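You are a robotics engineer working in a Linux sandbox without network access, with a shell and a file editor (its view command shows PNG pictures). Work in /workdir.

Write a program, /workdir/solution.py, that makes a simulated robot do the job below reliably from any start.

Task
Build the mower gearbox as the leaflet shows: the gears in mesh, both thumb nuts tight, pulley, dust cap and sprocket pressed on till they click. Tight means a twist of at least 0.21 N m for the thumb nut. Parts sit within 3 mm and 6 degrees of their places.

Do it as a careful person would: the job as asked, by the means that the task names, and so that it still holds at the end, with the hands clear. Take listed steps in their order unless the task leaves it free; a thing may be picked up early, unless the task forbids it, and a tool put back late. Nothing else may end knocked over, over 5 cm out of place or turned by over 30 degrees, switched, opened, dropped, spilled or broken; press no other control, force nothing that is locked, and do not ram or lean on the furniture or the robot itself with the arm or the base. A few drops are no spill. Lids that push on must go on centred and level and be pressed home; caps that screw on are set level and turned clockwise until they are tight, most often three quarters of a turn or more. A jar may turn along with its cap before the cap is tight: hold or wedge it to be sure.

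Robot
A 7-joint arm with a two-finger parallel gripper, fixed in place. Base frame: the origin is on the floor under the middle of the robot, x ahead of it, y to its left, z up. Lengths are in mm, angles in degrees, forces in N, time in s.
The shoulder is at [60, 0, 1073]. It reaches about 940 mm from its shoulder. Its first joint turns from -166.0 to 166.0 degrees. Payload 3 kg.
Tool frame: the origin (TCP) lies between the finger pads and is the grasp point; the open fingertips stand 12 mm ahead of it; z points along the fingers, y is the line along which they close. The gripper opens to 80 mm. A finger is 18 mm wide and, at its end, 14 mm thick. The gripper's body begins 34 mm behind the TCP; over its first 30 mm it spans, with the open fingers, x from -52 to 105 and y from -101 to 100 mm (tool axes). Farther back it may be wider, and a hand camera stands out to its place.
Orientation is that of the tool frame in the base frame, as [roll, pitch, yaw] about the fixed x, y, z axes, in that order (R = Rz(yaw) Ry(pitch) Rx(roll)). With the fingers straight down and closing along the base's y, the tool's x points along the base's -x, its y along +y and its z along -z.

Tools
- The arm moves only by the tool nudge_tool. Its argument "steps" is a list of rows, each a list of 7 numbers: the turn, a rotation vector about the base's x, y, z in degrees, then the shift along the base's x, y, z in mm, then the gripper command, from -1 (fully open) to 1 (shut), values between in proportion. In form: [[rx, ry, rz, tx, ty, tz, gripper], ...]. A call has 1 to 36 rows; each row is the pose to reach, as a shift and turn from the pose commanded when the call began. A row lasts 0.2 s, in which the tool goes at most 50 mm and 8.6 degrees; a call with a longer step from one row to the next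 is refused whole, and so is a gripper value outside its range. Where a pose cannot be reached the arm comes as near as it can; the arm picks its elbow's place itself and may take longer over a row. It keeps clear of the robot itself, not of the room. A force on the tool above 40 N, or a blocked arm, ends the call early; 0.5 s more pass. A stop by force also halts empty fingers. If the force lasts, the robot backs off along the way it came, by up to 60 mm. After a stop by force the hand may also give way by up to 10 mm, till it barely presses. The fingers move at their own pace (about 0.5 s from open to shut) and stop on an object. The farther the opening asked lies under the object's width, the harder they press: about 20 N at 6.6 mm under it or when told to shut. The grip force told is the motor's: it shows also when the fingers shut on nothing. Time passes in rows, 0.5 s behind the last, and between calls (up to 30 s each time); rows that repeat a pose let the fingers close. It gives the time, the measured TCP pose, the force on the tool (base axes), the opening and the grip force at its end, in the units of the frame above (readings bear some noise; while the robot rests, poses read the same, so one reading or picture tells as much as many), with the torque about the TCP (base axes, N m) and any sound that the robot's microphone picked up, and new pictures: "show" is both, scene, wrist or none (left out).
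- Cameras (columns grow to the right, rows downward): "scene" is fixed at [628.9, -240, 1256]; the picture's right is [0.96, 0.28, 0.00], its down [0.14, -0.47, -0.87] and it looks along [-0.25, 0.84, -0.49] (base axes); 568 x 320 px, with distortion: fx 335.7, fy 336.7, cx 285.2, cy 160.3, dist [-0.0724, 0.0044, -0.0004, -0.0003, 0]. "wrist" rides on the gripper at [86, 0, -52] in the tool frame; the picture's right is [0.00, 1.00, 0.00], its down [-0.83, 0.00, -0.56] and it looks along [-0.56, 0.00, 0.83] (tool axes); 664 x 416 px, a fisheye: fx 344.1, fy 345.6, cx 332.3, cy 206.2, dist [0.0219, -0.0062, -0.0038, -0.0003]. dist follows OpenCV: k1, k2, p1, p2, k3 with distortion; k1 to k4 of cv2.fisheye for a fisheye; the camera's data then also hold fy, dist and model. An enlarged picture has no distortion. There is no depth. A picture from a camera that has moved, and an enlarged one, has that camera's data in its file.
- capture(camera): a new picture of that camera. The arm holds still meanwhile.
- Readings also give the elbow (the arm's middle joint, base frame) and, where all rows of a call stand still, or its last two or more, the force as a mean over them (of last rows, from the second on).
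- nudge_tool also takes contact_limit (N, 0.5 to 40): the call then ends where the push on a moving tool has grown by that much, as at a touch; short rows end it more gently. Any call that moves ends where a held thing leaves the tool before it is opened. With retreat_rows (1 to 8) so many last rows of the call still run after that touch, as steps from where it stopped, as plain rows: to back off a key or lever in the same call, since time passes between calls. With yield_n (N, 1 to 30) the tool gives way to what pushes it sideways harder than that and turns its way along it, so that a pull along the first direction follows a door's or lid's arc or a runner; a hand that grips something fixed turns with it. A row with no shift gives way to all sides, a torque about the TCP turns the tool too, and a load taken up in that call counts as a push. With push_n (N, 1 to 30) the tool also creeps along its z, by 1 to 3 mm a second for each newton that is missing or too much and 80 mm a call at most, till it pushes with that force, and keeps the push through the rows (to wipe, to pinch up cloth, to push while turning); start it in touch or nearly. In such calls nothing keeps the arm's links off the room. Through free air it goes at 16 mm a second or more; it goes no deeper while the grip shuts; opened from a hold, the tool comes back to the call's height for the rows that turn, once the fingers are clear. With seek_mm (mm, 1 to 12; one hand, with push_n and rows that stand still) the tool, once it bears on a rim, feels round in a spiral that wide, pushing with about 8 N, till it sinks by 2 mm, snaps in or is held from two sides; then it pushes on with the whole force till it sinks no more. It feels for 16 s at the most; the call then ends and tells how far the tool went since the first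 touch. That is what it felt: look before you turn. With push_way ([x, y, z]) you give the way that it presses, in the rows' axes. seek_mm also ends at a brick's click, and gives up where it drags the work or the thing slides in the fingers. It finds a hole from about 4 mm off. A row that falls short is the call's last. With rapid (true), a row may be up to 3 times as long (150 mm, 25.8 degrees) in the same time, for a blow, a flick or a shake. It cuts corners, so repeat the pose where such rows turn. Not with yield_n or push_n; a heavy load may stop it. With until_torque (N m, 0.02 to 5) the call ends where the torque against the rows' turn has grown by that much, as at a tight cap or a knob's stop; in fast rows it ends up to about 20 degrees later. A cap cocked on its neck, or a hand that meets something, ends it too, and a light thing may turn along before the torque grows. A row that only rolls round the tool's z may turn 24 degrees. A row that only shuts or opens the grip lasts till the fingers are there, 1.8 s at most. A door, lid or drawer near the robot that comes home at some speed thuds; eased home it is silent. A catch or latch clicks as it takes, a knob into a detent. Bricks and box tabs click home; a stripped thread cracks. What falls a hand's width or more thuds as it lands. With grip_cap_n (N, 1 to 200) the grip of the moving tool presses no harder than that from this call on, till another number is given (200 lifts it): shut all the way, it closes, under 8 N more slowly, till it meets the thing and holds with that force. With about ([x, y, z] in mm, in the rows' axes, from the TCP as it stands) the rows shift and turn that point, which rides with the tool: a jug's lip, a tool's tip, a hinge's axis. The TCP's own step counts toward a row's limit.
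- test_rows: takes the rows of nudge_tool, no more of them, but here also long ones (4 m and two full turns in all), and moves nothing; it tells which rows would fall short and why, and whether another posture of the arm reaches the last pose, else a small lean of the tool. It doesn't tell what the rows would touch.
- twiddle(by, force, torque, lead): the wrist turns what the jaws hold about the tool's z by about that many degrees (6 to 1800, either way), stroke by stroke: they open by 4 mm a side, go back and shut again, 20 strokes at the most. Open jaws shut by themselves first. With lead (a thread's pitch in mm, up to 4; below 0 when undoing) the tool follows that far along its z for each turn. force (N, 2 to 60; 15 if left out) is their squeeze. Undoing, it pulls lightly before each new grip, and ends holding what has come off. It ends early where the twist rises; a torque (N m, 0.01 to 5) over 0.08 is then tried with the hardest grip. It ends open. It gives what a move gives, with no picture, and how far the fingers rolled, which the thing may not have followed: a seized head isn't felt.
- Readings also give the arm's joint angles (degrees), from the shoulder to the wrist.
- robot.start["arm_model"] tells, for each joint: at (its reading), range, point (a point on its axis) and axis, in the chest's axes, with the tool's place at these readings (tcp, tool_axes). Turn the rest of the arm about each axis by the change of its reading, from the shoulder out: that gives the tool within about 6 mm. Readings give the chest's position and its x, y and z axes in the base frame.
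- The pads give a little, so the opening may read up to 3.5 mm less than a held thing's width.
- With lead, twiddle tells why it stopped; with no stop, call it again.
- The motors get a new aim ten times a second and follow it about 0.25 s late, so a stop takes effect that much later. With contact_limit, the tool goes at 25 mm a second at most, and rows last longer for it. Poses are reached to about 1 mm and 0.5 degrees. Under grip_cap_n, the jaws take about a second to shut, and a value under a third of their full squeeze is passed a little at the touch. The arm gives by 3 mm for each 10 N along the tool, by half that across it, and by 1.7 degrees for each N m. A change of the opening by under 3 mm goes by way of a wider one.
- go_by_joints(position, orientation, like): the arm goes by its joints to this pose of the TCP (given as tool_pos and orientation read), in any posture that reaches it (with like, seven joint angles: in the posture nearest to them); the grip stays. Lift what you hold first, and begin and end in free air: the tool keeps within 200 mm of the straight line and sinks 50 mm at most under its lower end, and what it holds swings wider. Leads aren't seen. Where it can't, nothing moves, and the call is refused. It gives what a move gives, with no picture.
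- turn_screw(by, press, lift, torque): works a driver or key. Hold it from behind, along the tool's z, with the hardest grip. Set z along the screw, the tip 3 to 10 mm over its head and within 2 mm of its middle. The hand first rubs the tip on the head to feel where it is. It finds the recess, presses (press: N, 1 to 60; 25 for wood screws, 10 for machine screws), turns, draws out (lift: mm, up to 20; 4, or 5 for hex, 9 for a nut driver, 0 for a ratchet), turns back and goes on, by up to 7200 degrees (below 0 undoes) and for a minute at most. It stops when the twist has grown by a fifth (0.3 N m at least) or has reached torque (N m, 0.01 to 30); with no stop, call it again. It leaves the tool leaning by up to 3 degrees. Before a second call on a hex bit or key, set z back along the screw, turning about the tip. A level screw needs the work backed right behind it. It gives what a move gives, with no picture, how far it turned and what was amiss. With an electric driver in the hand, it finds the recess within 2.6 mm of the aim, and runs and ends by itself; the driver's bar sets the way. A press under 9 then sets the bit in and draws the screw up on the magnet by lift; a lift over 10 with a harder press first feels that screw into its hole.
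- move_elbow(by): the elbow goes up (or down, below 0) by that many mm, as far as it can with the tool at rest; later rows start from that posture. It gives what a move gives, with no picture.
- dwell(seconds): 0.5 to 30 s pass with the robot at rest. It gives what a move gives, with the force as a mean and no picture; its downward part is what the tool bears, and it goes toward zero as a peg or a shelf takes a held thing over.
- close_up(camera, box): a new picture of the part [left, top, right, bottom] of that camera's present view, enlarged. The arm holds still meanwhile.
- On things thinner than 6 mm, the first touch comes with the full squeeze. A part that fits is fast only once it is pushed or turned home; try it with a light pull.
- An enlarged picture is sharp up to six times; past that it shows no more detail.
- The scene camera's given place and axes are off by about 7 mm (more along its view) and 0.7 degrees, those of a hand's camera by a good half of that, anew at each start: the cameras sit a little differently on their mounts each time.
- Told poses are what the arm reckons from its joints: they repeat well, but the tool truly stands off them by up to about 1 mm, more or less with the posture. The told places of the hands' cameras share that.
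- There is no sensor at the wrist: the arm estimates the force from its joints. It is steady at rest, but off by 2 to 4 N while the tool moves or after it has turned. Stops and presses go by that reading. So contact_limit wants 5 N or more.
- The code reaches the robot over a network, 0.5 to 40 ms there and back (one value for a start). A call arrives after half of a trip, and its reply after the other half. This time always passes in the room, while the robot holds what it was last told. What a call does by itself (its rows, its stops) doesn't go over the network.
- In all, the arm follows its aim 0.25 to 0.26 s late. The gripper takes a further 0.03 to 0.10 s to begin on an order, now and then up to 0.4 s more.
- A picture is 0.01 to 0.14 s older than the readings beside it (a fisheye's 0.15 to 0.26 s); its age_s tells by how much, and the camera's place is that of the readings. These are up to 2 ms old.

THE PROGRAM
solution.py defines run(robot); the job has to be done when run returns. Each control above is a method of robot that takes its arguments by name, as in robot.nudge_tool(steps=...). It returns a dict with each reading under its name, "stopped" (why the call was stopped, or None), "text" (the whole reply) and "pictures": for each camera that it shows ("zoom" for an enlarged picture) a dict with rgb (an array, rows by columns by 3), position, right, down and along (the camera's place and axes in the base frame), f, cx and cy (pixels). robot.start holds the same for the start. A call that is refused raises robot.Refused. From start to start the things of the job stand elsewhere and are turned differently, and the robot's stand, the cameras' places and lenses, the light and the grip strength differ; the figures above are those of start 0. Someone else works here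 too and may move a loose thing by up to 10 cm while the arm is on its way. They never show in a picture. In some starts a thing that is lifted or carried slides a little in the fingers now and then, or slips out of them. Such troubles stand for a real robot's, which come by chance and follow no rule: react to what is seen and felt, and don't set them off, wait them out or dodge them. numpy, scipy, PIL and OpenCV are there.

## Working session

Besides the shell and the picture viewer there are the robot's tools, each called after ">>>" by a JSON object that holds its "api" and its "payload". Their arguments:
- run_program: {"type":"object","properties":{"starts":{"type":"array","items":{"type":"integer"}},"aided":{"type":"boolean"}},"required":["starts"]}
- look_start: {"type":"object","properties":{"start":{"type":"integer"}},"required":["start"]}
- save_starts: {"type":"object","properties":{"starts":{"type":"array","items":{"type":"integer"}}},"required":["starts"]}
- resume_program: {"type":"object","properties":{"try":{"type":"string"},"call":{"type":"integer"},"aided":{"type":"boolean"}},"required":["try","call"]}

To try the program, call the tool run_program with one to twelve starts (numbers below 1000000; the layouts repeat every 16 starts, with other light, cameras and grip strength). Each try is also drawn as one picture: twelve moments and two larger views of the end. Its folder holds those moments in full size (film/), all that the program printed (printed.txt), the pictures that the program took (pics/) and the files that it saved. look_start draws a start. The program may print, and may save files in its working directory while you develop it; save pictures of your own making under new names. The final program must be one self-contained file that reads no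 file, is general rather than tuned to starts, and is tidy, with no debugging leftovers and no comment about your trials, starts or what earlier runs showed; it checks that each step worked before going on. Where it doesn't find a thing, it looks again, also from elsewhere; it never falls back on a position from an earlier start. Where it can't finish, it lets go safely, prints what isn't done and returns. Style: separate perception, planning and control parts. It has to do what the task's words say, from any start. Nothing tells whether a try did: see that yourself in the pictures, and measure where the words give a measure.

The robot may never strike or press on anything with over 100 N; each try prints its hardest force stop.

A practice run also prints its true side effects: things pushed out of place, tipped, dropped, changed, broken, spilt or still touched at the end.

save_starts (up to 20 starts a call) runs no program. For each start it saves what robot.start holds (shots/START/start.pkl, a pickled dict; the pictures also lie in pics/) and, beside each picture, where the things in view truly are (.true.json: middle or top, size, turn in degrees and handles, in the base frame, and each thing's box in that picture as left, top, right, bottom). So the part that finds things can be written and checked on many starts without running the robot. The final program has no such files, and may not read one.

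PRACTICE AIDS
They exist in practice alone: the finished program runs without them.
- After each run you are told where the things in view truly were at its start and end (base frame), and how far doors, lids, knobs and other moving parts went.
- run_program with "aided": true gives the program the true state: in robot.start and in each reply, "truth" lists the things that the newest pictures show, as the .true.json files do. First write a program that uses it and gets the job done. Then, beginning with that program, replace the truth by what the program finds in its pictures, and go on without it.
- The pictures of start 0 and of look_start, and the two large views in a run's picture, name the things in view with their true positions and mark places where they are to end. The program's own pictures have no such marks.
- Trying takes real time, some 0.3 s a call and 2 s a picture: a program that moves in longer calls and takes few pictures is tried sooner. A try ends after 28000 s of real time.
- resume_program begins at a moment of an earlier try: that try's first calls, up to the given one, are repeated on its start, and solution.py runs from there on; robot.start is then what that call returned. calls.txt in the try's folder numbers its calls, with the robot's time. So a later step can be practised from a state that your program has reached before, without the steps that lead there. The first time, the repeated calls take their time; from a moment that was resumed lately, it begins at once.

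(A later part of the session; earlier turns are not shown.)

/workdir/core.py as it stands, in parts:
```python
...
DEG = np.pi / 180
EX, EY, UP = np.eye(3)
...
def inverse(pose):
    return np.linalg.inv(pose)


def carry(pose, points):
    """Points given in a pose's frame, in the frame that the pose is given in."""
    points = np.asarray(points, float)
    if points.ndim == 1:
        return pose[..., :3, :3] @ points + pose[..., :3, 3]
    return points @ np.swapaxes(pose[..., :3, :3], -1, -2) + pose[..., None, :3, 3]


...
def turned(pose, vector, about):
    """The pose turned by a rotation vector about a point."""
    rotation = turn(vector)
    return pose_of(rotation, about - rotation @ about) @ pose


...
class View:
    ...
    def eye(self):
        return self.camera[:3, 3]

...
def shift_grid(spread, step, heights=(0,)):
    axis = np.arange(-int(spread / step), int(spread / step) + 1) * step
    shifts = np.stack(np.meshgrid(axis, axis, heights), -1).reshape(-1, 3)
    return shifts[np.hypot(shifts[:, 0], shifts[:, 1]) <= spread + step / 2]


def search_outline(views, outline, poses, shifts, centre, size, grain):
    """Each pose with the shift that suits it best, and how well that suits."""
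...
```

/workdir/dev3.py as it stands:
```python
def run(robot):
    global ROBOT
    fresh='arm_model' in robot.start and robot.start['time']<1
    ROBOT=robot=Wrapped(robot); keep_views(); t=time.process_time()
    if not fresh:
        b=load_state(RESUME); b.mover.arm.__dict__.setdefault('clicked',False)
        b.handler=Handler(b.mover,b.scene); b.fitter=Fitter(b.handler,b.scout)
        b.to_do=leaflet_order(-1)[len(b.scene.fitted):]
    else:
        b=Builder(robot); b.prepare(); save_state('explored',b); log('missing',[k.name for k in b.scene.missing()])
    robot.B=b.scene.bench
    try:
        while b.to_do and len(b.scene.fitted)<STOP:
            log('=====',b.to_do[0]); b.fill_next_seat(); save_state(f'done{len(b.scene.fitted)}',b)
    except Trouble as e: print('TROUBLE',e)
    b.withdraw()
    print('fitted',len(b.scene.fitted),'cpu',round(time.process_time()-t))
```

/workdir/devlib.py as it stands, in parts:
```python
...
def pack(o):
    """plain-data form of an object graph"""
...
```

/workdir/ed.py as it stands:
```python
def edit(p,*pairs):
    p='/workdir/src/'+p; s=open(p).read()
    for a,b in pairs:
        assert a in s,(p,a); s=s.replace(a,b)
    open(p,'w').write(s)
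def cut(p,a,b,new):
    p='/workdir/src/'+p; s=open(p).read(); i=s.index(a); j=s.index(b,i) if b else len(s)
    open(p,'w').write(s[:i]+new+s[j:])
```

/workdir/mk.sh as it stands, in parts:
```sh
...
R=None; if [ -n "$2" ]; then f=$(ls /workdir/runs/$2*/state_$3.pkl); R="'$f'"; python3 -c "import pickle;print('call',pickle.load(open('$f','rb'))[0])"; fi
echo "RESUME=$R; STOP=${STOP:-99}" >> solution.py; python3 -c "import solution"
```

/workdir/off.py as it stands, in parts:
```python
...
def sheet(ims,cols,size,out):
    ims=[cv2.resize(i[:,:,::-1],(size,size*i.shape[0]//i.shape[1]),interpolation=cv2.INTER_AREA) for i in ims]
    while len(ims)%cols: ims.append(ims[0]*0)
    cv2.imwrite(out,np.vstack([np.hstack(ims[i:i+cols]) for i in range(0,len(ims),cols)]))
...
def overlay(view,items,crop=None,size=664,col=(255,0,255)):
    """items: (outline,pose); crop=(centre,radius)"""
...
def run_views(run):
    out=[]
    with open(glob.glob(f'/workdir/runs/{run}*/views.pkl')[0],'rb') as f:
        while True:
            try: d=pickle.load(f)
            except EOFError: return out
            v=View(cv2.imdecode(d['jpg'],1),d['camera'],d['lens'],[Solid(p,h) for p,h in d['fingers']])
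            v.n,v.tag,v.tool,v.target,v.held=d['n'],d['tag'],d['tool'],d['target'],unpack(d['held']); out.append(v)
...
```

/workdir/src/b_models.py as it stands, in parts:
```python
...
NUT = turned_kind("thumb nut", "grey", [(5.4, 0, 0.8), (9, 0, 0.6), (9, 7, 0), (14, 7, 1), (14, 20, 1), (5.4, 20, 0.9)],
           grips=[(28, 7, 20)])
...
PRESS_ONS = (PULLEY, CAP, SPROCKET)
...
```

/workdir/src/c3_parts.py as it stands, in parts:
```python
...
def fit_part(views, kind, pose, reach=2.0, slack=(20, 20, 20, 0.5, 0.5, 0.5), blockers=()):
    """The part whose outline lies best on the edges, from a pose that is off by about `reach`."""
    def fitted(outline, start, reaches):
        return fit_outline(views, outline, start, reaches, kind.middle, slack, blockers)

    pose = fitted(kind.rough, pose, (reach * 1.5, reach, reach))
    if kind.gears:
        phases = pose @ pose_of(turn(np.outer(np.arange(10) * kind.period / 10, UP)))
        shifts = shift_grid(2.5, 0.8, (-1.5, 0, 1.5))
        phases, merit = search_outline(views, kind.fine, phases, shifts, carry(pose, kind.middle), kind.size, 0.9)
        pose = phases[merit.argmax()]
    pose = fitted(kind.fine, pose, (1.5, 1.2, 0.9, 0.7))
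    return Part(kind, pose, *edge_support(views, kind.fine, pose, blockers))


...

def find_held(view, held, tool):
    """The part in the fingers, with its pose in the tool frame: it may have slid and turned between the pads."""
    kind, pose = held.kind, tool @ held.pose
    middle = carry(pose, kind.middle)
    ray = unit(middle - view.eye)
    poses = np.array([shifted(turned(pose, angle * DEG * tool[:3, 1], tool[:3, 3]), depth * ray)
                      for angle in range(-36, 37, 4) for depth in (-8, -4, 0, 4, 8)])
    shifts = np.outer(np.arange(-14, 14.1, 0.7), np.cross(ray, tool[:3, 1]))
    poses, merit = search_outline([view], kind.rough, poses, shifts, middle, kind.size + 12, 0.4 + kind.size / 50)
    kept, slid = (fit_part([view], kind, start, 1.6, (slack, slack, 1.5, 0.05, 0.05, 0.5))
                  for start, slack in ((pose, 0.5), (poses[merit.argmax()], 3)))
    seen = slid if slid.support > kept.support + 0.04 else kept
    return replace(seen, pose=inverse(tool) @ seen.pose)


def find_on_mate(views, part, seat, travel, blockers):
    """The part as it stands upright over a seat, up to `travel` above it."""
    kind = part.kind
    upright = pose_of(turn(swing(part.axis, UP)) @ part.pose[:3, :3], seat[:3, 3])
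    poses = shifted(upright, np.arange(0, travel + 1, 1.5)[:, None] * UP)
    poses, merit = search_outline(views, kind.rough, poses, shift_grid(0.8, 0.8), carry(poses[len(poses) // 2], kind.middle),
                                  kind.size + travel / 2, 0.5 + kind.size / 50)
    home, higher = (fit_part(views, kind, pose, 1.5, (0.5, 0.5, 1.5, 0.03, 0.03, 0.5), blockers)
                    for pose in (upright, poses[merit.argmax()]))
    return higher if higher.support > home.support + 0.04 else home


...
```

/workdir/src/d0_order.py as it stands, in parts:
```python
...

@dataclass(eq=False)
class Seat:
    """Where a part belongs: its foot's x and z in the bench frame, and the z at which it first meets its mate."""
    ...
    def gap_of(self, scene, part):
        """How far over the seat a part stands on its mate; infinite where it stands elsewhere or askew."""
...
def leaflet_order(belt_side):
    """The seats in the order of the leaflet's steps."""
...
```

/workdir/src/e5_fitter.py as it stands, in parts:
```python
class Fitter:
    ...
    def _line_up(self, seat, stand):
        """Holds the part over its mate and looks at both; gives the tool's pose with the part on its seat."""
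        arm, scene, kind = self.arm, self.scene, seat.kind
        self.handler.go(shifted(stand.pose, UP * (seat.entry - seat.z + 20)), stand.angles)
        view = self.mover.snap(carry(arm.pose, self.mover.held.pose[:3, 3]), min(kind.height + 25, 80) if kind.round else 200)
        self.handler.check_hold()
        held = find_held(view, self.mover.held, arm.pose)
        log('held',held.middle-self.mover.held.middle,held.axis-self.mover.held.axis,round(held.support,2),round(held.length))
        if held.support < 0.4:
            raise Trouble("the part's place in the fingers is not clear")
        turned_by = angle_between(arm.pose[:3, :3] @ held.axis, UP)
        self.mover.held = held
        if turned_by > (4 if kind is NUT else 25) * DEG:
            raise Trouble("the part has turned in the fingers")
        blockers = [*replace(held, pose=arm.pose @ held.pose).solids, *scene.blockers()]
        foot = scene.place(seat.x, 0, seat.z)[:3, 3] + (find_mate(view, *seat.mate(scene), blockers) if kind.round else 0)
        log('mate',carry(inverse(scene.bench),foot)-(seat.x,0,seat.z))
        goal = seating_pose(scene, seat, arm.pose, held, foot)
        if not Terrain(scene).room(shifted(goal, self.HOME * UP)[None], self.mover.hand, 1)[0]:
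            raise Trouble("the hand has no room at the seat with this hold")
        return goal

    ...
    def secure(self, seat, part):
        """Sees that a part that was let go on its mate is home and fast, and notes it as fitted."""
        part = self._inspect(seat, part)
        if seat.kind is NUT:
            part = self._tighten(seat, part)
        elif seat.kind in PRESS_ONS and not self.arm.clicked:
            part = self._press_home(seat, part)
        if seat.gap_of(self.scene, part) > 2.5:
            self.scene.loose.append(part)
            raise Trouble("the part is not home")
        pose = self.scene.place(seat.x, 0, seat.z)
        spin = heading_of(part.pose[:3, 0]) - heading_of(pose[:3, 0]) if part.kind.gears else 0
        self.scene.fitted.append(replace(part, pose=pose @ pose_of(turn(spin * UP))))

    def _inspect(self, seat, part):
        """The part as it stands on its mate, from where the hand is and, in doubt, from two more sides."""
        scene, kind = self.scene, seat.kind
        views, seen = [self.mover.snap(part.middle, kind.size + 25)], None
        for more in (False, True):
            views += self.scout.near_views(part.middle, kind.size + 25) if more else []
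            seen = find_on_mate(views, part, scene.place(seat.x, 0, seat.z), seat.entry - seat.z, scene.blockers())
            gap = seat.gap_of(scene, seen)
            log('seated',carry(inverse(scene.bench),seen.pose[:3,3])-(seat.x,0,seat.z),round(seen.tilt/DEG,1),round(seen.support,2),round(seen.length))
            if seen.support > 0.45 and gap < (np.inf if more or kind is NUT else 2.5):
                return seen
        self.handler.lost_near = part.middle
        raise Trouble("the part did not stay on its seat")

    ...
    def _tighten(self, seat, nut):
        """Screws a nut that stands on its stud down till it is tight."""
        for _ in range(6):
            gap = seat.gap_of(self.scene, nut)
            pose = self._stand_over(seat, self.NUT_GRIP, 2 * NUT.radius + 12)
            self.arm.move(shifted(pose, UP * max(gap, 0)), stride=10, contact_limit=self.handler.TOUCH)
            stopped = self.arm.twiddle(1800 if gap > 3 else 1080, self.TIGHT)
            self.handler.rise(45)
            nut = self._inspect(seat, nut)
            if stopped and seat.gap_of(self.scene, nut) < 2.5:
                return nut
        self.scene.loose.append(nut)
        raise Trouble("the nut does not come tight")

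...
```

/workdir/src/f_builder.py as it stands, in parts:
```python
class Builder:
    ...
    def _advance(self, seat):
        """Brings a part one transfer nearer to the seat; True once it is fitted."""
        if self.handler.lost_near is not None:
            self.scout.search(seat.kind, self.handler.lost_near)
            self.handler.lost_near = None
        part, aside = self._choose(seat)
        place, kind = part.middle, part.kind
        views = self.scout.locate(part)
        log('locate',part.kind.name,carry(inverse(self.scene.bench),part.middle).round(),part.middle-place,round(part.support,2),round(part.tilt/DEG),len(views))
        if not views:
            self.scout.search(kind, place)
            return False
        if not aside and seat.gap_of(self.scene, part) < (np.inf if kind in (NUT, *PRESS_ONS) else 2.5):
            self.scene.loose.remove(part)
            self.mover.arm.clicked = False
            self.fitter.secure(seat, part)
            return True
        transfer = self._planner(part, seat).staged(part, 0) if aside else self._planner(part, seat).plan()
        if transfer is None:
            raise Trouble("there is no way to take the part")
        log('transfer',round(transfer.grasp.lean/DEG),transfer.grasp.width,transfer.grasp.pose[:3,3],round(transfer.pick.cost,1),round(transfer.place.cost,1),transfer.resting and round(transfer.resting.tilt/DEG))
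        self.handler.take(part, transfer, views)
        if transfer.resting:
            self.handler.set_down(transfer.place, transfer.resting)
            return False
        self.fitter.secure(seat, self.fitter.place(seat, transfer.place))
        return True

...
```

```bash
cd /workdir; cat devlib.py build.py off.py t16.py ed.py
```

```text
import pickle,time,io,os
KINDS={k.name:k for k in list(STOCK)+[BRIDGE]}
def pack(o):
    """plain-data form of an object graph"""
    seen={}
    def go(o):
        if isinstance(o,Kind): return ('@kind',o.name)
        if o is globals().get('ROBOT',pack): return ('@robot',)
        if isinstance(o,(list,tuple)): return ('@'+type(o).__name__,[go(x) for x in o])
        if isinstance(o,dict): return ('@dict',[(go(k),go(v)) for k,v in o.items() if k!='pictures'])
        if type(o).__name__ in globals() and hasattr(o,'__dict__') and isinstance(globals()[type(o).__name__],type):
            if id(o) in seen: return ('@ref',id(o))
            seen[id(o)]=1
            return ('@obj',id(o),type(o).__name__,{k:go(v) for k,v in o.__dict__.items()})
        return o
    return go(o)
def unpack(d):
    seen={}
    def go(d):
        if not isinstance(d,tuple): return d
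        if d[0]=='@kind': return KINDS[d[1]]
        if d[0]=='@robot': return globals().get('ROBOT')
        if d[0]=='@list': return [go(x) for x in d[1]]
        if d[0]=='@tuple': return tuple(go(x) for x in d[1])
        if d[0]=='@dict': return {go(k):go(v) for k,v in d[1]}
        if d[0]=='@ref': return seen[d[1]]
        o=seen[d[1]]=object.__new__(globals()[d[2]]); o.__dict__.update({k:go(v) for k,v in d[3].items()}); return o
    return go(d)
class Wrapped:
    """counts and logs the robot's calls"""
    def __init__(self,robot,n=0): self.r=robot; self.start=robot.start; self.Refused=robot.Refused; self.n=n; self.B=np.eye(4)
    def __getattr__(self,name):
        def call(**k):
            r=getattr(self.r,name)(**k); self.n+=1
            if name not in('close_up','dwell','capture'):
                o={a:b for a,b in k.items() if a not in('steps','position','orientation','like','push_way')}
                st=k.get('steps'); 
                B=self.B; p=carry(inverse(B),r['tool_pos'])
                extra=r['text'] if (r['stopped'] or name=='twiddle' or 'push_n' in k or 'heard' in r['text'] or 'short' in r['text']) else ''
                extra=' | '.join(l for l in extra.split('\n') if not l.startswith(('time','tool_pos','orientation','ft_force','moment','grip_','joint angles','elbow','chest','joints allow')))+(' KEY=%r'%r.get('heard') if 'heard' in r['text'] else '')
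                log(f"#{self.n} {r['time']:.0f}s {name[:6]}{'' if st is None else len(st)} {o or ''} p={p.round(1)} F={(B[:3,:3].T@r['ft_force']).round(1)} w={r['grip_width']} {extra}")
            return r
        return call
def log(*a):
    with open('log.txt','a') as f: print(*a,file=f)
def keep_views():
    old=Mover.snap
    def snap(self,*a):
        import inspect
        v=old(self,*a); tag='/'.join(f.function for f in inspect.stack()[1:5])
        with open('views.pkl','ab') as f: pickle.dump(dict(n=ROBOT.n,tag=tag,jpg=cv2.imencode('.png',v.rgb)[1],camera=v.camera,lens=v.lens,fingers=[(s.pose,s.half) for s in v.fingers],tool=self.arm.pose,target=a[0],held=pack(self.held)),f)
        return v
    Mover.snap=snap
def save_state(name,obj):
    pickle.dump((ROBOT.n,pack(obj)),open(f'state_{name}.pkl','wb')); log(f'== state {name} after call {ROBOT.n}')
def load_state(path):
    n,d=pickle.load(open(path,'rb')); ROBOT.n=n; return unpack(d)
np.set_printoptions(suppress=True,precision=2,linewidth=200)
import glob,sys
src=''.join(open(f).read() for f in sorted(glob.glob('/workdir/src/*.py')))
import re
src=re.sub(r'\n{4,}','\n\n\n',src).rstrip()+'\n'
open('/workdir/core.py','w').write(src)
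if len(sys.argv)>1:
    open('/workdir/solution.py','w').write(src+(open('/workdir/devlib.py').read()+open(sys.argv[1]).read() if sys.argv[1]!='final' else ''))
from core import *
import pickle,json,time,glob
exec(open('/workdir/devlib.py').read())
np.set_printoptions(suppress=True,precision=2,linewidth=200)
def undist(p):
    K=np.array([[p['f'],0,p['cx']],[0,p['fy'],p['cy']],[0,0,1]]); h,w=p['rgb'].shape[:2]; p=dict(p)
    if p['model']=='fisheye':
        N=np.array([[220,0,332],[0,220,208],[0,0,1.]]); m=cv2.fisheye.initUndistortRectifyMap(K,p['dist'],np.eye(3),N,(w,h),cv2.CV_32FC1)
    else:
        N=K.copy(); N[1,1]=N[0,0]; m=cv2.initUndistortRectifyMap(K,p['dist'],np.eye(3),N,(w,h),cv2.CV_32FC1)
    p.update(rgb=cv2.remap(p['rgb'],*m,cv2.INTER_LINEAR),f=N[0,0],cx=N[0,2],cy=N[1,2]); return View.of(p)
def true_bench(s):
    th=[t for c in ('scene','wrist') for t in json.load(open(f'/workdir/shots/{s%16}/pics/000_{c}.true.json'))['things']]
    b=[t for t in th if t['name']=='bridge plate'][0]; R=turn(UP*b['yaw']*DEG); o=np.array(b['centre'])+150*R[:,1]; o[2]=754
    return pose_of(R,o)

def load(s):
    d=sorted(glob.glob(f'/workdir/runs/01[0-9]_start{s}/truth.pkl'))[0][:-9]; log=[]
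    with open(d+'log.pkl','rb') as f:
        while True:
            try: tag,tgt,pose,z=pickle.load(f)
            except EOFError: break
            z['rgb']=cv2.imdecode(z['rgb'],1); log.append((tag,tgt,pose,z))
    return log,pickle.load(open(d+'truth.pkl','rb'))
def sheet(ims,cols,size,out):
    ims=[cv2.resize(i[:,:,::-1],(size,size*i.shape[0]//i.shape[1]),interpolation=cv2.INTER_AREA) for i in ims]
    while len(ims)%cols: ims.append(ims[0]*0)
    cv2.imwrite(out,np.vstack([np.hstack(ims[i:i+cols]) for i in range(0,len(ims),cols)]))
def views_of(log,H=np.eye(4)):
    out=[]
    for tag,tgt,pose,z in log:
        v=View.of(z,[s.moved(pose) for s in finger_solids(80)] if tag!='scene' else [])
        if tag!='scene': v.camera=v.camera@H
        v.tag=tag; v.tgt=tgt; out.append(v)
    return out
def overlay(view,items,crop=None,size=664,col=(255,0,255)):
    """items: (outline,pose); crop=(centre,radius)"""
    im=view.rgb; A=np.eye(3)[:2]*size/im.shape[1]
    if crop is not None:
        c=view.project(crop[0]); r=crop[1]/view.grain_at(crop[0]); k=size/2/r; A=np.array([[k,0,size/2-k*c[0]],[0,k,size/2-k*c[1]]])
    im=cv2.warpAffine(im,A,(size,size),flags=cv2.INTER_CUBIC)
    for o,p in items:
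        pts,al,s=o.seen_from(carry(inverse(p),view.eye)[None]); u=view.project(carry(p,pts[0][s[0]]))@A[:,:2].T+A[:,2]
        for x in u: cv2.circle(im,(int(x[0]*16),int(x[1]*16)),14,col,-1,cv2.LINE_AA,4)
    return im
STARTS=[1,2,3,7,8,10,12,13]
KIND={'bridge plate':BRIDGE,'flanged bush':BUSH,'pillar':PILLAR,'thumb nut':NUT,'dust cap':CAP,'belt pulley':PULLEY,'drive sprocket':SPROCKET,'pinion shaft':PINION,'double gear shaft':DOUBLE,'large gear shaft':LARGE}
def softened(v,s): return cv2.GaussianBlur(v.rgb,(0,0),s)
def survey(run):
    d=pickle.load(open(glob.glob(f'/workdir/runs/{run}*/survey.pkl')[0],'rb'))
    V=[View(cv2.imdecode(r,1),c,l,[Solid(p,h) for p,h in f]) for r,c,l,f in d['views']]
    return V,d['bench'],d['mount']
def truth_of(s):
    th={}
    for c in ('scene','wrist'):
        for t in json.load(open(f'/workdir/shots/{s%16}/pics/000_{c}.true.json'))['things']: th[(t['name'],tuple(t['centre']))]=t
    return list(th.values())
def state(run,name):
    return unpack(pickle.load(open(glob.glob(f'/workdir/runs/{run}*/state_{name}.pkl')[0],'rb'))[1])
def run_views(run):
    out=[]
    with open(glob.glob(f'/workdir/runs/{run}*/views.pkl')[0],'rb') as f:
        while True:
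            try: d=pickle.load(f)
            except EOFError: return out
            v=View(cv2.imdecode(d['jpg'],1),d['camera'],d['lens'],[Solid(p,h) for p,h in d['fingers']])
            v.n,v.tag,v.tool,v.target,v.held=d['n'],d['tag'],d['tool'],d['target'],unpack(d['held']); out.append(v)
def show_scene(S):
    print('bench',S.bench[:3,3],round(heading_of(S.bench[:3,0])/DEG,2),'leaflet',None if S.leaflet is None else carry(inverse(S.bench),S.leaflet[:3,3]).round())
    print('; '.join(f'{p.kind.name[:5]} {carry(inverse(S.bench),p.middle).round().astype(int)} t{p.tilt/DEG:.0f} s{p.support:.2f}' for p in S.loose))
from off import *
import core
core.log=print
for run in ('016','017'):
    V=run_views(run); seats=leaflet_order(-1); k=0 if run=='016' else 12
    for v in V:
        if '_line_up' in v.tag.split('/')[0]:
            S=state('016' if k<=12 else '017',f'done{k}').scene if k else state('016','done1').scene
            if not k: S.fitted=[]
            seat=seats[k]; t=time.time(); h=find_held(v,v.held,v.tool)
            bl=[*replace(h,pose=v.tool@h.pose).solids,*S.blockers()]
            o,p=seat.mate(S); m=find_mate(v,o,p,bl)
            print(seat.kind.name[:6],h.middle-v.held.middle,round(h.support,2),'mate',v.tool[:3,:3].T@m,np.round(edge_support([v],o,shifted(p,m),bl),2),end=' '); k+=1
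        elif v.tag.split('/')[0]=='_insert' and v.held is None:
            q=find_on_mate([v],Part(seat.kind,S.place(seat.x,0,seat.z)),S.place(seat.x,0,seat.z),seat.entry-seat.z,S.blockers())
            print('seated',carry(inverse(S.bench),q.pose[:3,3])-(seat.x,0,seat.z),round(q.support,2),round(seat.gap_of(S,q),1),round(time.time()-t))
def edit(p,*pairs):
    p='/workdir/src/'+p; s=open(p).read()
    for a,b in pairs:
        assert a in s,(p,a); s=s.replace(a,b)
    open(p,'w').write(s)
def cut(p,a,b,new):
    p='/workdir/src/'+p; s=open(p).read(); i=s.index(a); j=s.index(b,i) if b else len(s)
    open(p,'w').write(s[:i]+new+s[j:])
```

```bash
cd /workdir; export OMP_NUM_THREADS=1 OPENBLAS_NUM_THREADS=1; python3 build.py; timeout 400 python3 t16.py; grep -E "twid|snap|seek" runs/017_start0/log.txt | cut -c1-420 | head -40
```

```text
bush [-0.02  0.53  0.8 ] 0.8 mate [ 0.19  0.23 -0.  ] [ 0.92 49.6 ] seated [ 0.58 -0.49  1.26] 0.83 1.3 0
bush [-0.17  0.85 -0.45] 0.69 mate [ 0.44 -0.24  0.  ] [ 0.92 57.6 ] seated [0.2  0.66 1.57] 0.84 1.6 0
bush [-2.81  0.36 -0.02] 0.76 mate [-0.41 -0.59 -0.  ] [ 0.92 57.6 ] seated [0.02 0.49 0.92] 0.86 0.9 0
pinion [ 2.07  1.34 -1.37] 0.65 mate [-0.76 -0.9   0.  ] [  0.64 106.2 ] seated [1.01 0.45 1.17] 0.79 1.2 0
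double [ 0.68  0.59 -1.65] 0.56 mate [-1.08 -0.98  0.62] [  0.73 200.7 ] seated [ 2.41 -1.06  2.07] 0.7 2.1 0
large  [ 2.28  0.61 -1.78] 0.47 mate [-0.54 -0.62  0.  ] [  0.86 145.8 ] seated [ 1.42 -0.14  2.3 ] 0.66 2.3 0
pillar [-0.09  0.81 -0.14] 0.74 mate [-0.45 -0.72  0.  ] [ 0.7  65.33] seated [0.02 0.74 1.75] 0.83 1.7 0
pillar [-0.    0.46 -0.3 ] 0.79 mate [0.18 0.26 0.  ] [ 0.69 65.6 ] seated [ 0.36 -0.88  0.83] 0.86 0.8 0
bridge [-0.3   0.17 -0.32] 0.79 mate [0. 0. 0.] [0. 0.] seated [ 0.12 -0.11  0.05] 0.82 0.1 0
bush [-0.22  0.85 -1.03] 0.73 mate [0. 0. 0.] [0.13 6.93] seated [-0.54 -0.03  1.59] 0.82 1.6 0
bush [-0.15  0.99 -0.26] 0.69 mate [-0.18  0.56 -0.  ] [ 0.84 25.33] seated [-0.02  0.1   0.59] 0.83 0.6 0
bush [-0.22  0.93 -0.74] 0.73 mate [0. 0. 0.] [ 0.44 15.87] seated [0.1  0.21 0.58] 0.84 0.6 0
thumb  [-0.82  1.21 -0.96] 0.82 mate [-0.44 -0.09 -0.  ] [ 0.77 63.2 ] seated [-0.34  0.2   1.18] 0.87 1.2 0
thumb  [0.08 0.79 0.94] 0.76 mate [0.72 0.93 0.  ] [ 0.77 65.33] seated [-0.56 -0.02  0.6 ] 0.87 0.6 0
pulley [-0.46  0.78  0.11] 0.75 mate [0. 0. 0.] [0.07 1.73] seated [-0.1   0.84  0.26] 0.79 0.3 0
dust c [-0.1   0.22 -0.63] 0.73 mate [0. 0. 0.] [ 0.26 13.33] seated [0.1  0.55 0.32] 0.91 0.3 0
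sprock [ 2.34  0.37 -1.96] 0.52 mate [0. 0. 0.] [ 0.12 14.13] seated [ 1.75 -1.65  0.85] 0.68 0.8 0
#497 841s nudge_15 {'push_n': 10, 'seek_mm': 3, 'push_way': [0, 0, -1]} p=[-98.9  -1.3  94.6] F=[-0.4 -0.4  3.4] w=27.1 mean force: [-0.84, -0.45, 10.05] | joints allow a turn about the tool's z of: [150.0, -220.0] | the tool went since the first touch: [-1.1, -1.1, -2.3] | stopped in row 15: it sank and bears again, or is held from two sides; the commanded pose is now the measured one
#498 890s twiddl {'by': 720, 'force': 15, 'torque': 0.3, 'lead': 1.5} p=[-99.6   0.4  91.8] F=[0.9 1.1 0.6] w=42.9 mean force: [1.31, 0.41, 0.32] | fingers rolled: 720.0 | strokes: 6
#501 939s twiddl {'by': 720, 'force': 15, 'torque': 0.3, 'lead': 1.5} p=[-100.3    0.8   88.8] F=[-0.3 -0.4  1.5] w=41.9 mean force: [-0.44, -0.37, 1.16] | fingers rolled: 720.0 | strokes: 6
#504 991s twiddl {'by': 720, 'force': 15, 'torque': 0.3, 'lead': 1.5} p=[-99.5   0.7  86.4] F=[-1.3  1.1  0.7] w=41.9 mean force: [-0.89, 1.39, 1.04] | fingers rolled: 720.0 | strokes: 6
#534 1034s nudge_15 {'push_n': 10, 'seek_mm': 3, 'push_way': [0, 0, -1]} p=[100.3   0.6 103.5] F=[-1.6  0.8 -1.2] w=26.8 mean force: [-1.97, 0.62, 6.67] | joints allow a turn about the tool's z of: [150.0, -230.0] | the tool went since the first touch: [-0.1, -0.1, -0.3] | stopped in row 15: it sank and bears again, or is held from two sides; the commanded pose is now the measured one
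#535 1083s twiddl {'by': 720, 'force': 15, 'torque': 0.3, 'lead': 1.5} p=[100.7  -1.5 100.8] F=[-1.6 -0.8 -0.2] w=41.9 mean force: [-1.14, 0.35, -0.38] | fingers rolled: 720.0 | strokes: 6
#538 1133s twiddl {'by': 720, 'force': 15, 'torque': 0.3, 'lead': 1.5} p=[100.7  -0.3  98.3] F=[-0.9  0.9 -1. ] w=41.9 mean force: [0.31, 1.25, -1.92] | fingers rolled: 720.0 | strokes: 6
#541 1184s twiddl {'by': 720, 'force': 15, 'torque': 0.3, 'lead': 1.5} p=[100.6  -0.3  95.3] F=[-0.7  1.6 -2.2] w=41.7 mean force: [-0.11, 1.22, -1.84] | fingers rolled: 720.0 | strokes: 6
#568 1223s nudge_12 {'push_n': 8, 'push_way': [0, 0, -1]} p=[-44.4   0.8 100. ] F=[-1.5 -2.3  3.6] w=49.5 mean force: [-1.43, -0.63, 1.53] | joints allow a turn about the tool's z of: [170.0, -200.0] | heard: snap
#569 1230s nudge_15 {'push_n': 10, 'push_way': [0, 0, -1], 'seek_mm': 3} p=[-41.4  -2.3  98.9] F=[-1.2  1.6  0.5] w=49.0 mean force: [-1.76, -1.12, 7.14] | joints allow a turn about the tool's z of: [170.0, -200.0] | the tool went since the first touch: [-0.1, -4.5, -1.0] | stopped in row 15: it sank and bears again, or is held from two sides; the commanded pose is now the measured one
#599 1276s nudge_15 {'push_n': 10, 'push_way': [0, 0, -1], 'seek_mm': 3} p=[ 0.2  0.7 96.6] F=[-0.4  0.3 -0.7] w=18.9 mean force: [0.06, 1.28, 8.6] | joints allow a turn about the tool's z of: [190.0, -180.0] | the tool went since the first touch: [-0.3, 0.8, -1.0] | heard: snap | stopped in row 11: it sank and bears again, or is held from two sides; the commanded pose is now the measured one
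#629 1325s nudge_15 {'push_n': 10, 'push_way': [0, 0, -1], 'seek_mm': 3} p=[ 45.1   1.2 112.5] F=[ 0.6 -3.   0.9] w=49.9 mean force: [-1.11, -4.02, 8.58] | joints allow a turn about the tool's z of: [190.0, -190.0] | the tool went since the first touch: [0.0, -1.0, -6.9] | stopped in row 13: it sank and bears again, or is held from two sides; the commanded pose is now the measured one
#630 1328s nudge_15 {'push_n': 20, 'push_way': [0, 0, -1]} p=[45.1  1.8 97.5] F=[ 3.  -7.9 18.6] w=49.9 mean force: [-3.76, -6.65, 14.18] | joints allow a turn about the tool's z of: [190.0, -190.0] | heard: snap
```

```bash
cd /workdir; cat > /tmp/e.py <<'EOF'
import sys; sys.path.insert(0,'/workdir')
from ed import *
cut('c3_parts.py','def find_held','def find_on_mate','''def find_held(view, held, tool):
    """The part in the fingers, with its pose in the tool frame: it may have slid and turned between the pads."""
    kind, pose = held.kind, tool @ held.pose
    middle = carry(pose, kind.middle)
    poses = np.array([turned(pose, angle * DEG * tool[:3, 1], tool[:3, 3]) for angle in range(-36, 37, 4)])
    poses, merit = search_outline([view], kind.rough, poses, np.outer(np.arange(-16, 8, 0.7), UP), middle, kind.size + 12,
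                                  0.4 + kind.size / 50)
    kept, slid = (fit_part([view], kind, start, 1.6, (0.15, 0.5, 2, 0.03, 0.05, 0.5)) for start in (pose, poses[merit.argmax()]))
    seen = slid if slid.support > kept.support + 0.04 else kept
    return replace(seen, pose=inverse(tool) @ seen.pose)


''')
EOF
python3 /tmp/e.py; export OMP_NUM_THREADS=1 OPENBLAS_NUM_THREADS=1; python3 build.py; timeout 400 python3 t16.py | cut -c1-60; tail -3 runs/016_start0/printed.txt
```

```text
bush [-0.01  0.53  0.8 ] 0.8 mate [ 0.19  0.23 -0.  ] [ 0.92
bush [-0.01  0.85 -0.56] 0.68 mate [ 0.44 -0.24  0.  ] [ 0.9
bush [-0.03  0.29 -1.96] 0.66 mate [-0.41 -0.6  -0.  ] [ 0.9
pinion [0.39 1.23 0.32] 0.7 mate [-0.75 -0.9   0.  ] [  0.63
double [ 0.76  0.6  -1.74] 0.56 mate [-1.08 -0.98  0.62] [  
large  [ 2.36  0.65 -1.86] 0.47 mate [-0.54 -0.62  0.  ] [  
pillar [-0.    0.82 -0.2 ] 0.74 mate [-0.45 -0.72  0.  ] [ 0
pillar [ 0.    0.46 -0.32] 0.79 mate [0.18 0.26 0.  ] [ 0.69
bridge [-0.07  0.17 -0.45] 0.78 mate [0. 0. 0.] [0. 0.] seat
bush [-1.05  0.83 -0.49] 0.76 mate [0. 0. 0.] [0.13 6.93] se
bush [-0.02  1.   -0.35] 0.68 mate [-0.18  0.56 -0.  ] [ 0.8
bush [-0.02  0.92 -0.88] 0.72 mate [0. 0. 0.] [ 0.44 15.87] 
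thumb  [-0.    0.95 -1.52] 0.75 mate [-0.44 -0.09 -0.  ] [ 0
thumb  [0.01 0.88 0.96] 0.77 mate [0.72 0.93 0.  ] [ 0.77 65
pulley [-0.05  0.79 -0.18] 0.74 mate [0. 0. 0.] [0.07 1.6 ] 
dust c [-0.    0.26 -0.68] 0.73 mate [0. 0. 0.] [ 0.26 13.33
sprock [ 2.41  0.37 -2.02] 0.51 mate [0. 0. 0.] [ 0.12 14.13
fitted 12
```

```bash
cd /workdir; cat > /tmp/e.py <<'EOF'
import sys; sys.path.insert(0,'/workdir')
from ed import *
edit('c3_parts.py',('shifts = shift_grid(2.5, 0.8, (-1.5, 0, 1.5))','shifts = shift_grid(min(2.5, slack[0]), 0.8, (-1.5, 0, 1.5))'))
EOF
python3 /tmp/e.py; export OMP_NUM_THREADS=1 OPENBLAS_NUM_THREADS=1; python3 build.py; cat > t17.py <<'EOF'
from off import *
ims=[]
for run in ('016','017'):
    V=run_views(run)
    for v in V:
        if '_line_up' in v.tag.split('/')[0] and v.held.kind.gears:
            h=find_held(v,v.held,v.tool); print(h.kind.name,h.middle-v.held.middle,h.axis,h.support)
            ims.append(overlay(v,[(h.kind.fine,v.tool@h.pose)],(carry(v.tool,h.middle),50),700))
sheet(ims,2,700,'v/a.png')
EOF
timeout 300 python3 t17.py
```

```text
pinion shaft [0.05 1.13 0.71] [ 0.01  0.01 -1.  ] 0.7153604313061241
double gear shaft [-0.3   0.45 -0.63] [-0.5   0.01 -0.87] 0.5733024168830745
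large gear shaft [0.01 0.4  0.  ] [ 0.01  0.01 -1.  ] 0.6050392561836307
sprocket [-0.01  0.13 -0.95] [-0.02 -0.   -1.  ] 0.46752635532367454
```

View /workdir/v/a.png

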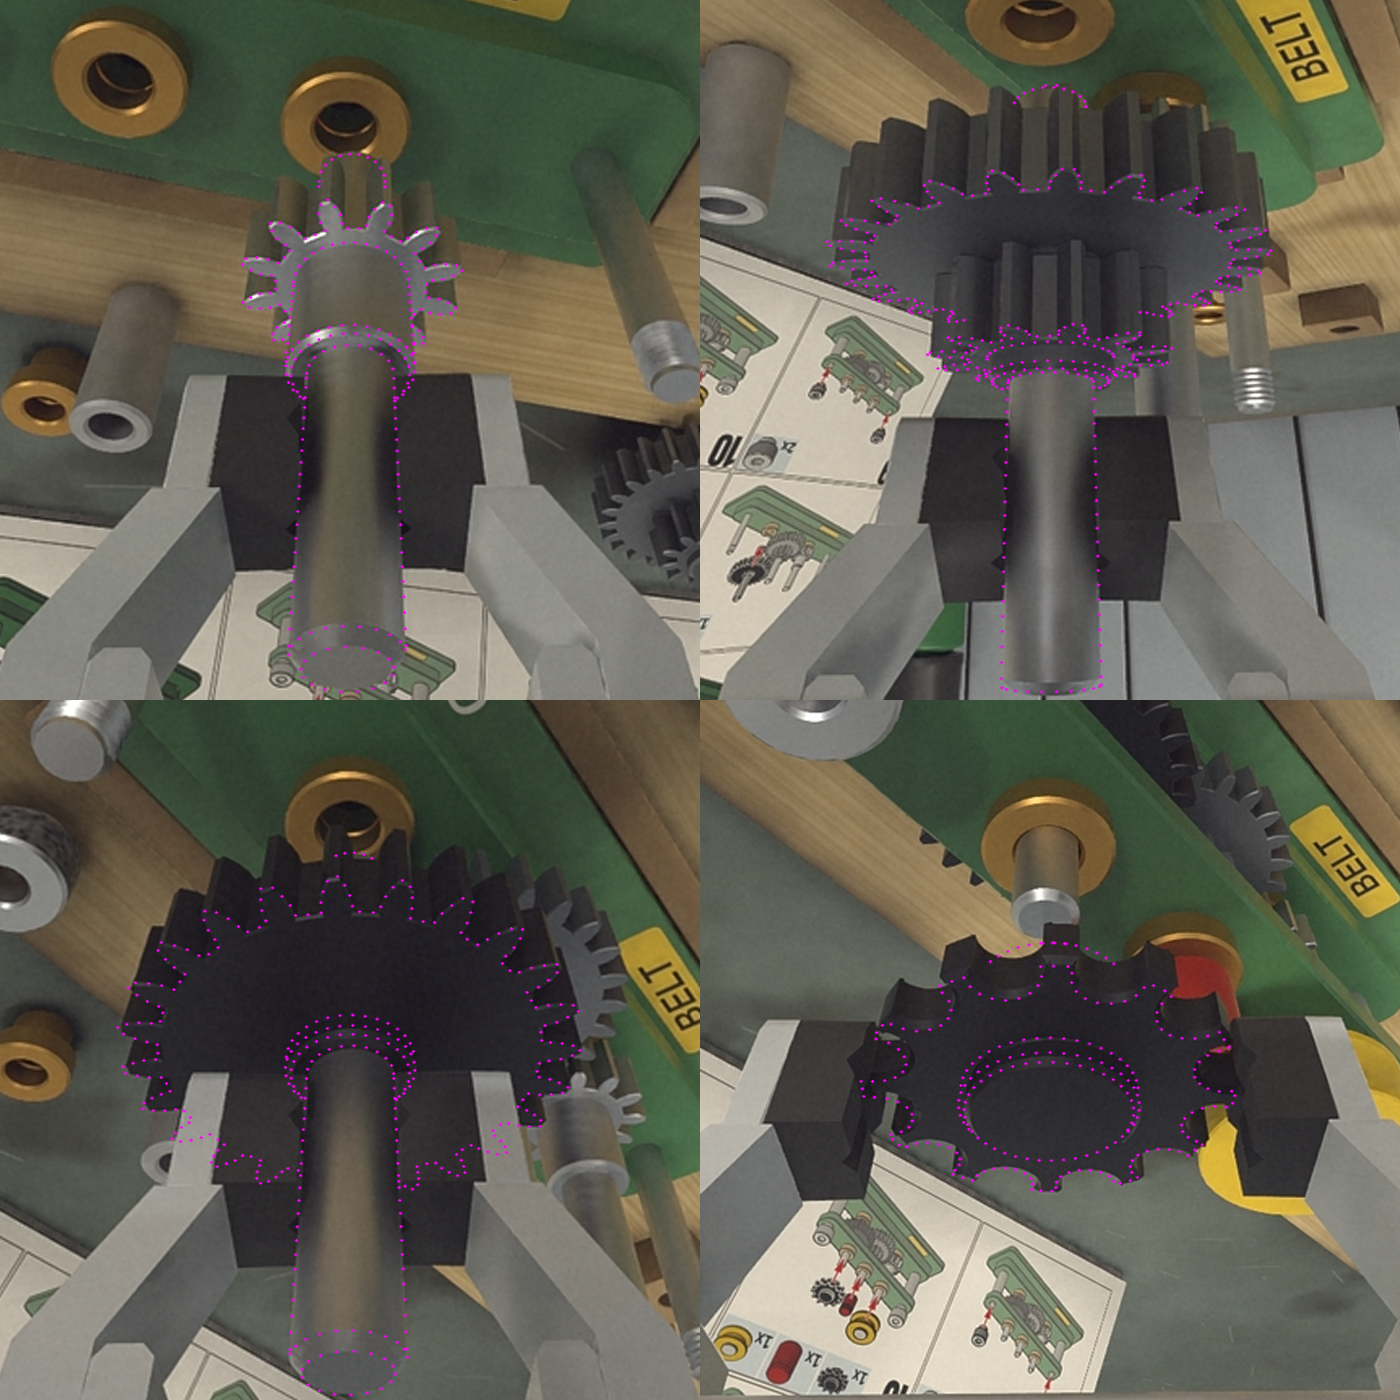

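```bash
cd /workdir; cat > /tmp/e.py <<'EOF'
import sys; sys.path.insert(0,'/workdir')
from ed import *
edit('e5_fitter.py',('seat.entry - seat.z + 20))','seat.entry - seat.z + 12 + 0.8 * min(kind.radius, 25)))'),
('min(kind.height + 25, 80) if kind.round','min(kind.height + 35, 80) if kind.round'),
('held.support < 0.4','held.support < 0.33'),
('if seat.gap_of(self.scene, part) > 2.5:','if seat.gap_of(self.scene, part) > SEATED:'),
('kind is NUT else 2.5)','kind is NUT else SEATED)'),
('seat.gap_of(self.scene, nut) < 2.5','seat.gap_of(self.scene, nut) < SEATED'))
edit('f_builder.py',('*PRESS_ONS) else 2.5)','*PRESS_ONS) else SEATED)'))
edit('d0_order.py',('@dataclass(eq=False)\nclass Seat:','SEATED = 3.0        # a part that is seen this near its seat is home\n\n\n@dataclass(eq=False)\nclass Seat:'))
EOF
python3 /tmp/e.py
python3 - <<'EOF'
s=open('/workdir/devlib.py').read()
s=s.replace("""            if name not in('close_up','dwell','capture'):""","""            if r.get('truth') is not None and name=='close_up': self.truth=r['truth']
            if name not in('close_up','dwell','capture'):""")
s=s.replace("self.B=np.eye(4)","self.B=np.eye(4); self.truth=None")
s=s.replace("held=pack(self.held))","held=pack(self.held),truth=ROBOT.truth)")
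s=s.replace("""(' KEY=%r'%r.get('heard') if 'heard' in r['text'] else '')""","""(' KEY=%r'%r.get('heard') if 'heard' in r['text'] else '')+(' STOPPED=%r'%r['stopped'] if name=='twiddle' else '')""")
open('/workdir/devlib.py','w').write(s)
s=open('/workdir/off.py').read()
s=s.replace("v.n,v.tag,","v.truth=d.get('truth'); v.n,v.tag,")
open('/workdir/off.py','w').write(s)
s=open('/workdir/dev3.py').read()
s=s.replace("    robot.B=b.scene.bench\n","    robot.B=b.scene.bench\n    if ORDER and fresh: b.to_do=[b.to_do[k] for k in ORDER]\n")
s=s.replace("b.to_do=leaflet_order(-1)[len(b.scene.fitted):]","pass")
open('/workdir/dev3.py','w').write(s)
s=open('/workdir/mk.sh').read()
s=s.replace('STOP=${STOP:-99}"','STOP=${STOP:-99}; ORDER=${ORDER:-None}"')
open('/workdir/mk.sh','w').write(s)
EOF
ORDER='[6,7,8,12]' ./mk.sh dev3.py
```

```text
(no output)
```

>>> {"api": "run_program", "payload": {"starts": [2], "aided": true}}

```text
start 2: the program crashed; ended at 417 s after 212 calls; force stops 0; side effects: none; picture: runs/018_start2/film.png
truly, at the start (base frame, mm): flanged bush middle [312.0, 745.0, 763.0], turned -65.0 degrees; flanged bush middle [110.0, 573.0, 763.0], turned 45.0 degrees; flanged bush middle [172.0, 534.0, 763.0], turned -178.0 degrees; flanged bush middle [546.0, 528.0, 763.0], turned 125.0 degrees; flanged bush middle [547.0, 185.0, 763.0], turned -42.0 degrees; flanged bush middle [540.0, 413.0, 763.0], turned -77.0 degrees; pinion shaft middle [394.0, 731.0, 782.0], turned 165.0 degrees; double gear shaft middle [219.0, 743.0, 796.0], turned -45.0 degrees; large gear shaft middle [118.0, 740.0, 780.0], turned 29.0 degrees; pillar middle [461.0, 156.0, 750.0], turned 135.0 degrees; pillar middle [609.0, 465.0, 774.0], turned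 7.0 degrees; bridge plate middle [304.0, 431.0, 771.0], turned -45.0 degrees; thumb nut middle [604.0, 233.0, 764.0], turned 174.0 degrees; thumb nut middle [289.0, 301.0, 750.0], turned 147.0 degrees; belt pulley middle [489.0, 590.0, 764.0], turned 83.0 degrees; dust cap middle [513.0, 207.0, 764.0], turned -147.0 degrees
truly, at the end (base frame, mm): flanged bush middle [312.0, 745.0, 763.0], turned -65.0 degrees; flanged bush middle [110.0, 573.0, 763.0], turned 45.0 degrees; flanged bush middle [172.0, 534.0, 763.0], turned -178.0 degrees; flanged bush middle [547.0, 528.0, 763.0], turned 125.0 degrees; flanged bush middle [547.0, 185.0, 763.0], turned -42.0 degrees; flanged bush middle [540.0, 413.0, 763.0], turned -77.0 degrees; pinion shaft middle [394.0, 731.0, 782.0], turned 165.0 degrees; double gear shaft middle [219.0, 743.0, 796.0], turned -45.0 degrees; large gear shaft middle [119.0, 741.0, 780.0], turned 29.0 degrees; pillar middle [481.0, 467.0, 796.0], turned -144.0 degrees; pillar middle [339.0, 608.0, 796.0], turned -2.0 degrees; bridge plate middle [410.0, 537.0, 821.0], turned -45.0 degrees; thumb nut middle [339.0, 608.0, 843.0], turned -138.0 degrees; thumb nut middle [289.0, 301.0, 750.0], turned 147.0 degrees; belt pulley middle [489.0, 590.0, 764.0], turned 83.0 degrees; dust cap middle [513.0, 207.0, 764.0], turned -147.0 degrees
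Traceback (most recent call last):
  File "solution.py", line 2198, in run
    log('=====',b.to_do[0]); b.fill_next_seat(); save_state(f'done{len(b.scene.fitted)}',b)
                             ~~~~~~~~~~~~~~~~^^
  File "solution.py", line 2038, in fill_next_seat
    if self._advance(seat):
       ~~~~~~~~~~~~~^^^^^^
  File "solution.py", line 2074, in _advance
    self.fitter.secure(seat, self.fitter.place(seat, transfer.place))
    ~~~~~~~~~~~~~~~~~~^^^^^^^^^^^^^^^^^^^^^^^^^^^^^^^^^^^^^^^^^^^^^^^
  File "solution.py", line 1954, in secure
    part = self._tighten(seat, part)
  File "solution.py", line 1992, in _tighten
    pose = self._stand_over(seat, self.NUT_GRIP, 2 * NUT.radius + 12)
  File "solution.py", line 1981, in _stand_over
    stand = planner.reach_down(height, width)
  File "solution.py", line 1442, in reach_down
    stands = self.seating(Grasp(pose_of(tool_rotation(0.0), height * UP), width, 0.0, 0.0))
  File "solution.py", line 1434, in seating
    poses = self.seat @ spins_of(self.part.kind, 5) @ grasp.pose
                                 ^^^^^^^^^^^^^^
AttributeError: 'NoneType' object has no attribute 'kind'
```

```bash
cd /workdir; grep -v -E "^#" runs/018_start2/log.txt | cut -c1-250; grep -E "twid|push_n" runs/018_start2/log.txt | cut -c1-420
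```

```text
== state explored after call 80
missing []
===== pillar at -100 mm along the base, 22 mm over the board
locate pillar [192.  90.  21.] [ 0.52  0.41 -0.14] 0.84 0 2
transfer 0 20 [ 0.   0.  28.5] 0.8 0.2 None
held [-0.    0.6  -0.39] [0. 0. 0.] 0.78 200
mate [-0.1   0.46  0.  ]
gap 18.2
gap 1.4
seated [-0.5   0.36  2.  ] 0.1 0.86 252
== state done1 after call 106
===== pillar at +100 mm along the base, 22 mm over the board
locate pillar [ 305. -234.   -3.] [ 0.11  0.06 -0.45] 0.78 90 2
transfer 70 20 [-10.   0.  38.] 5.3 1.3 0
locate pillar [ 241. -111.   21.] [-0.13 -1.12  1.46] 0.8 0 2
transfer 0 20 [ 0.   0.  28.5] 0.7 0.2 None
held [-0.    0.64 -0.38] [ 0. -0.  0.] 0.78 203
mate [-0.89  0.57  0.  ]
gap 1.5
seated [-0.6   0.33  1.51] 0.1 0.84 245
== state done2 after call 159
===== bridge plate at +0 mm along the base, 62 mm over the board
locate bridge plate [   0. -150.   17.] [ 0.3   0.01 -0.89] 0.88 0 2
transfer 0 40 [0.  0.  7.5] 1.1 0.1 None
held [-0.04  0.95 -0.7 ] [-0.  0.  0.] 0.81 289
mate [0. 0. 0.]
gap 0.6
seated [-0.19  0.53  0.5 ] 0.1 0.72 383
== state done3 after call 184
===== thumb nut at -100 mm along the base, 72 mm over the board
locate thumb nut [351. -78.  12.] [-0.11  0.06  0.59] 0.81 0 2
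transfer 0 28 [ 0.  0. 16.] 0.8 0.2 None
held [-0.01  0.8   0.32] [0.   0.01 0.  ] 0.85 228
mate [-0.7   1.04  0.  ]
gap 9.5
seated [-0.4  -0.5   8.25] 0.2 0.89 299
#101 160s nudge_28 {'push_n': 8} p=[-99.7   0.4  68.3] F=[-0.3  0.3  3.1] w=19.2 mean force: [1.32, -0.37, 1.92]
#102 166s nudge_15 {'push_n': 10, 'seek_mm': 3} p=[-100.3    1.6   51.5] F=[2.1 0.4 1.7] w=19.2 mean force: [0.17, -2.05, 8.42] | the tool went since the first touch: [0.2, 1.1, 0.0] | stopped in row 15: it sank and bears again, or is held from two sides; the commanded pose is now the measured one
#155 287s nudge_28 {'push_n': 8} p=[99.7  0.9 51.7] F=[-0.1 -3.1  8.1] w=19.6 mean force: [0.05, -1.38, 1.46]
#180 328s nudge_20 {'push_n': 8} p=[ 0.3  1.6 70. ] F=[1.6 0.6 5.9] w=39.9 mean force: [1.29, -0.46, 0.01]
#206 379s nudge_11 {'push_n': 8} p=[-99.8   1.4  97.9] F=[ 0.9 -4.5  8.2] w=27.3 mean force: [-2.39, -3.34, 6.42]
#207 386s nudge_10 {'push_n': 8, 'seek_mm': 3} p=[-99.5  -0.3  97.6] F=[-1.  -1.3 -1.8] w=27.3 mean force: [-0.73, -0.6, 5.99] | the tool went since the first touch: [-0.8, -1.2, -0.2] | stopped in row 10: it sank and bears again, or is held from two sides; the commanded pose is now the measured one
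#208 414s twiddl {'by': 360, 'force': 15, 'torque': 0.3, 'lead': np.float64(1.5)} p=[-99.8  -0.4  95.9] F=[-1.7 -1.  -1.6] w=42.3 mean force: [-1.95, 0.59, -1.42] | fingers rolled: 360.0 | strokes: 4 STOPPED=None
```

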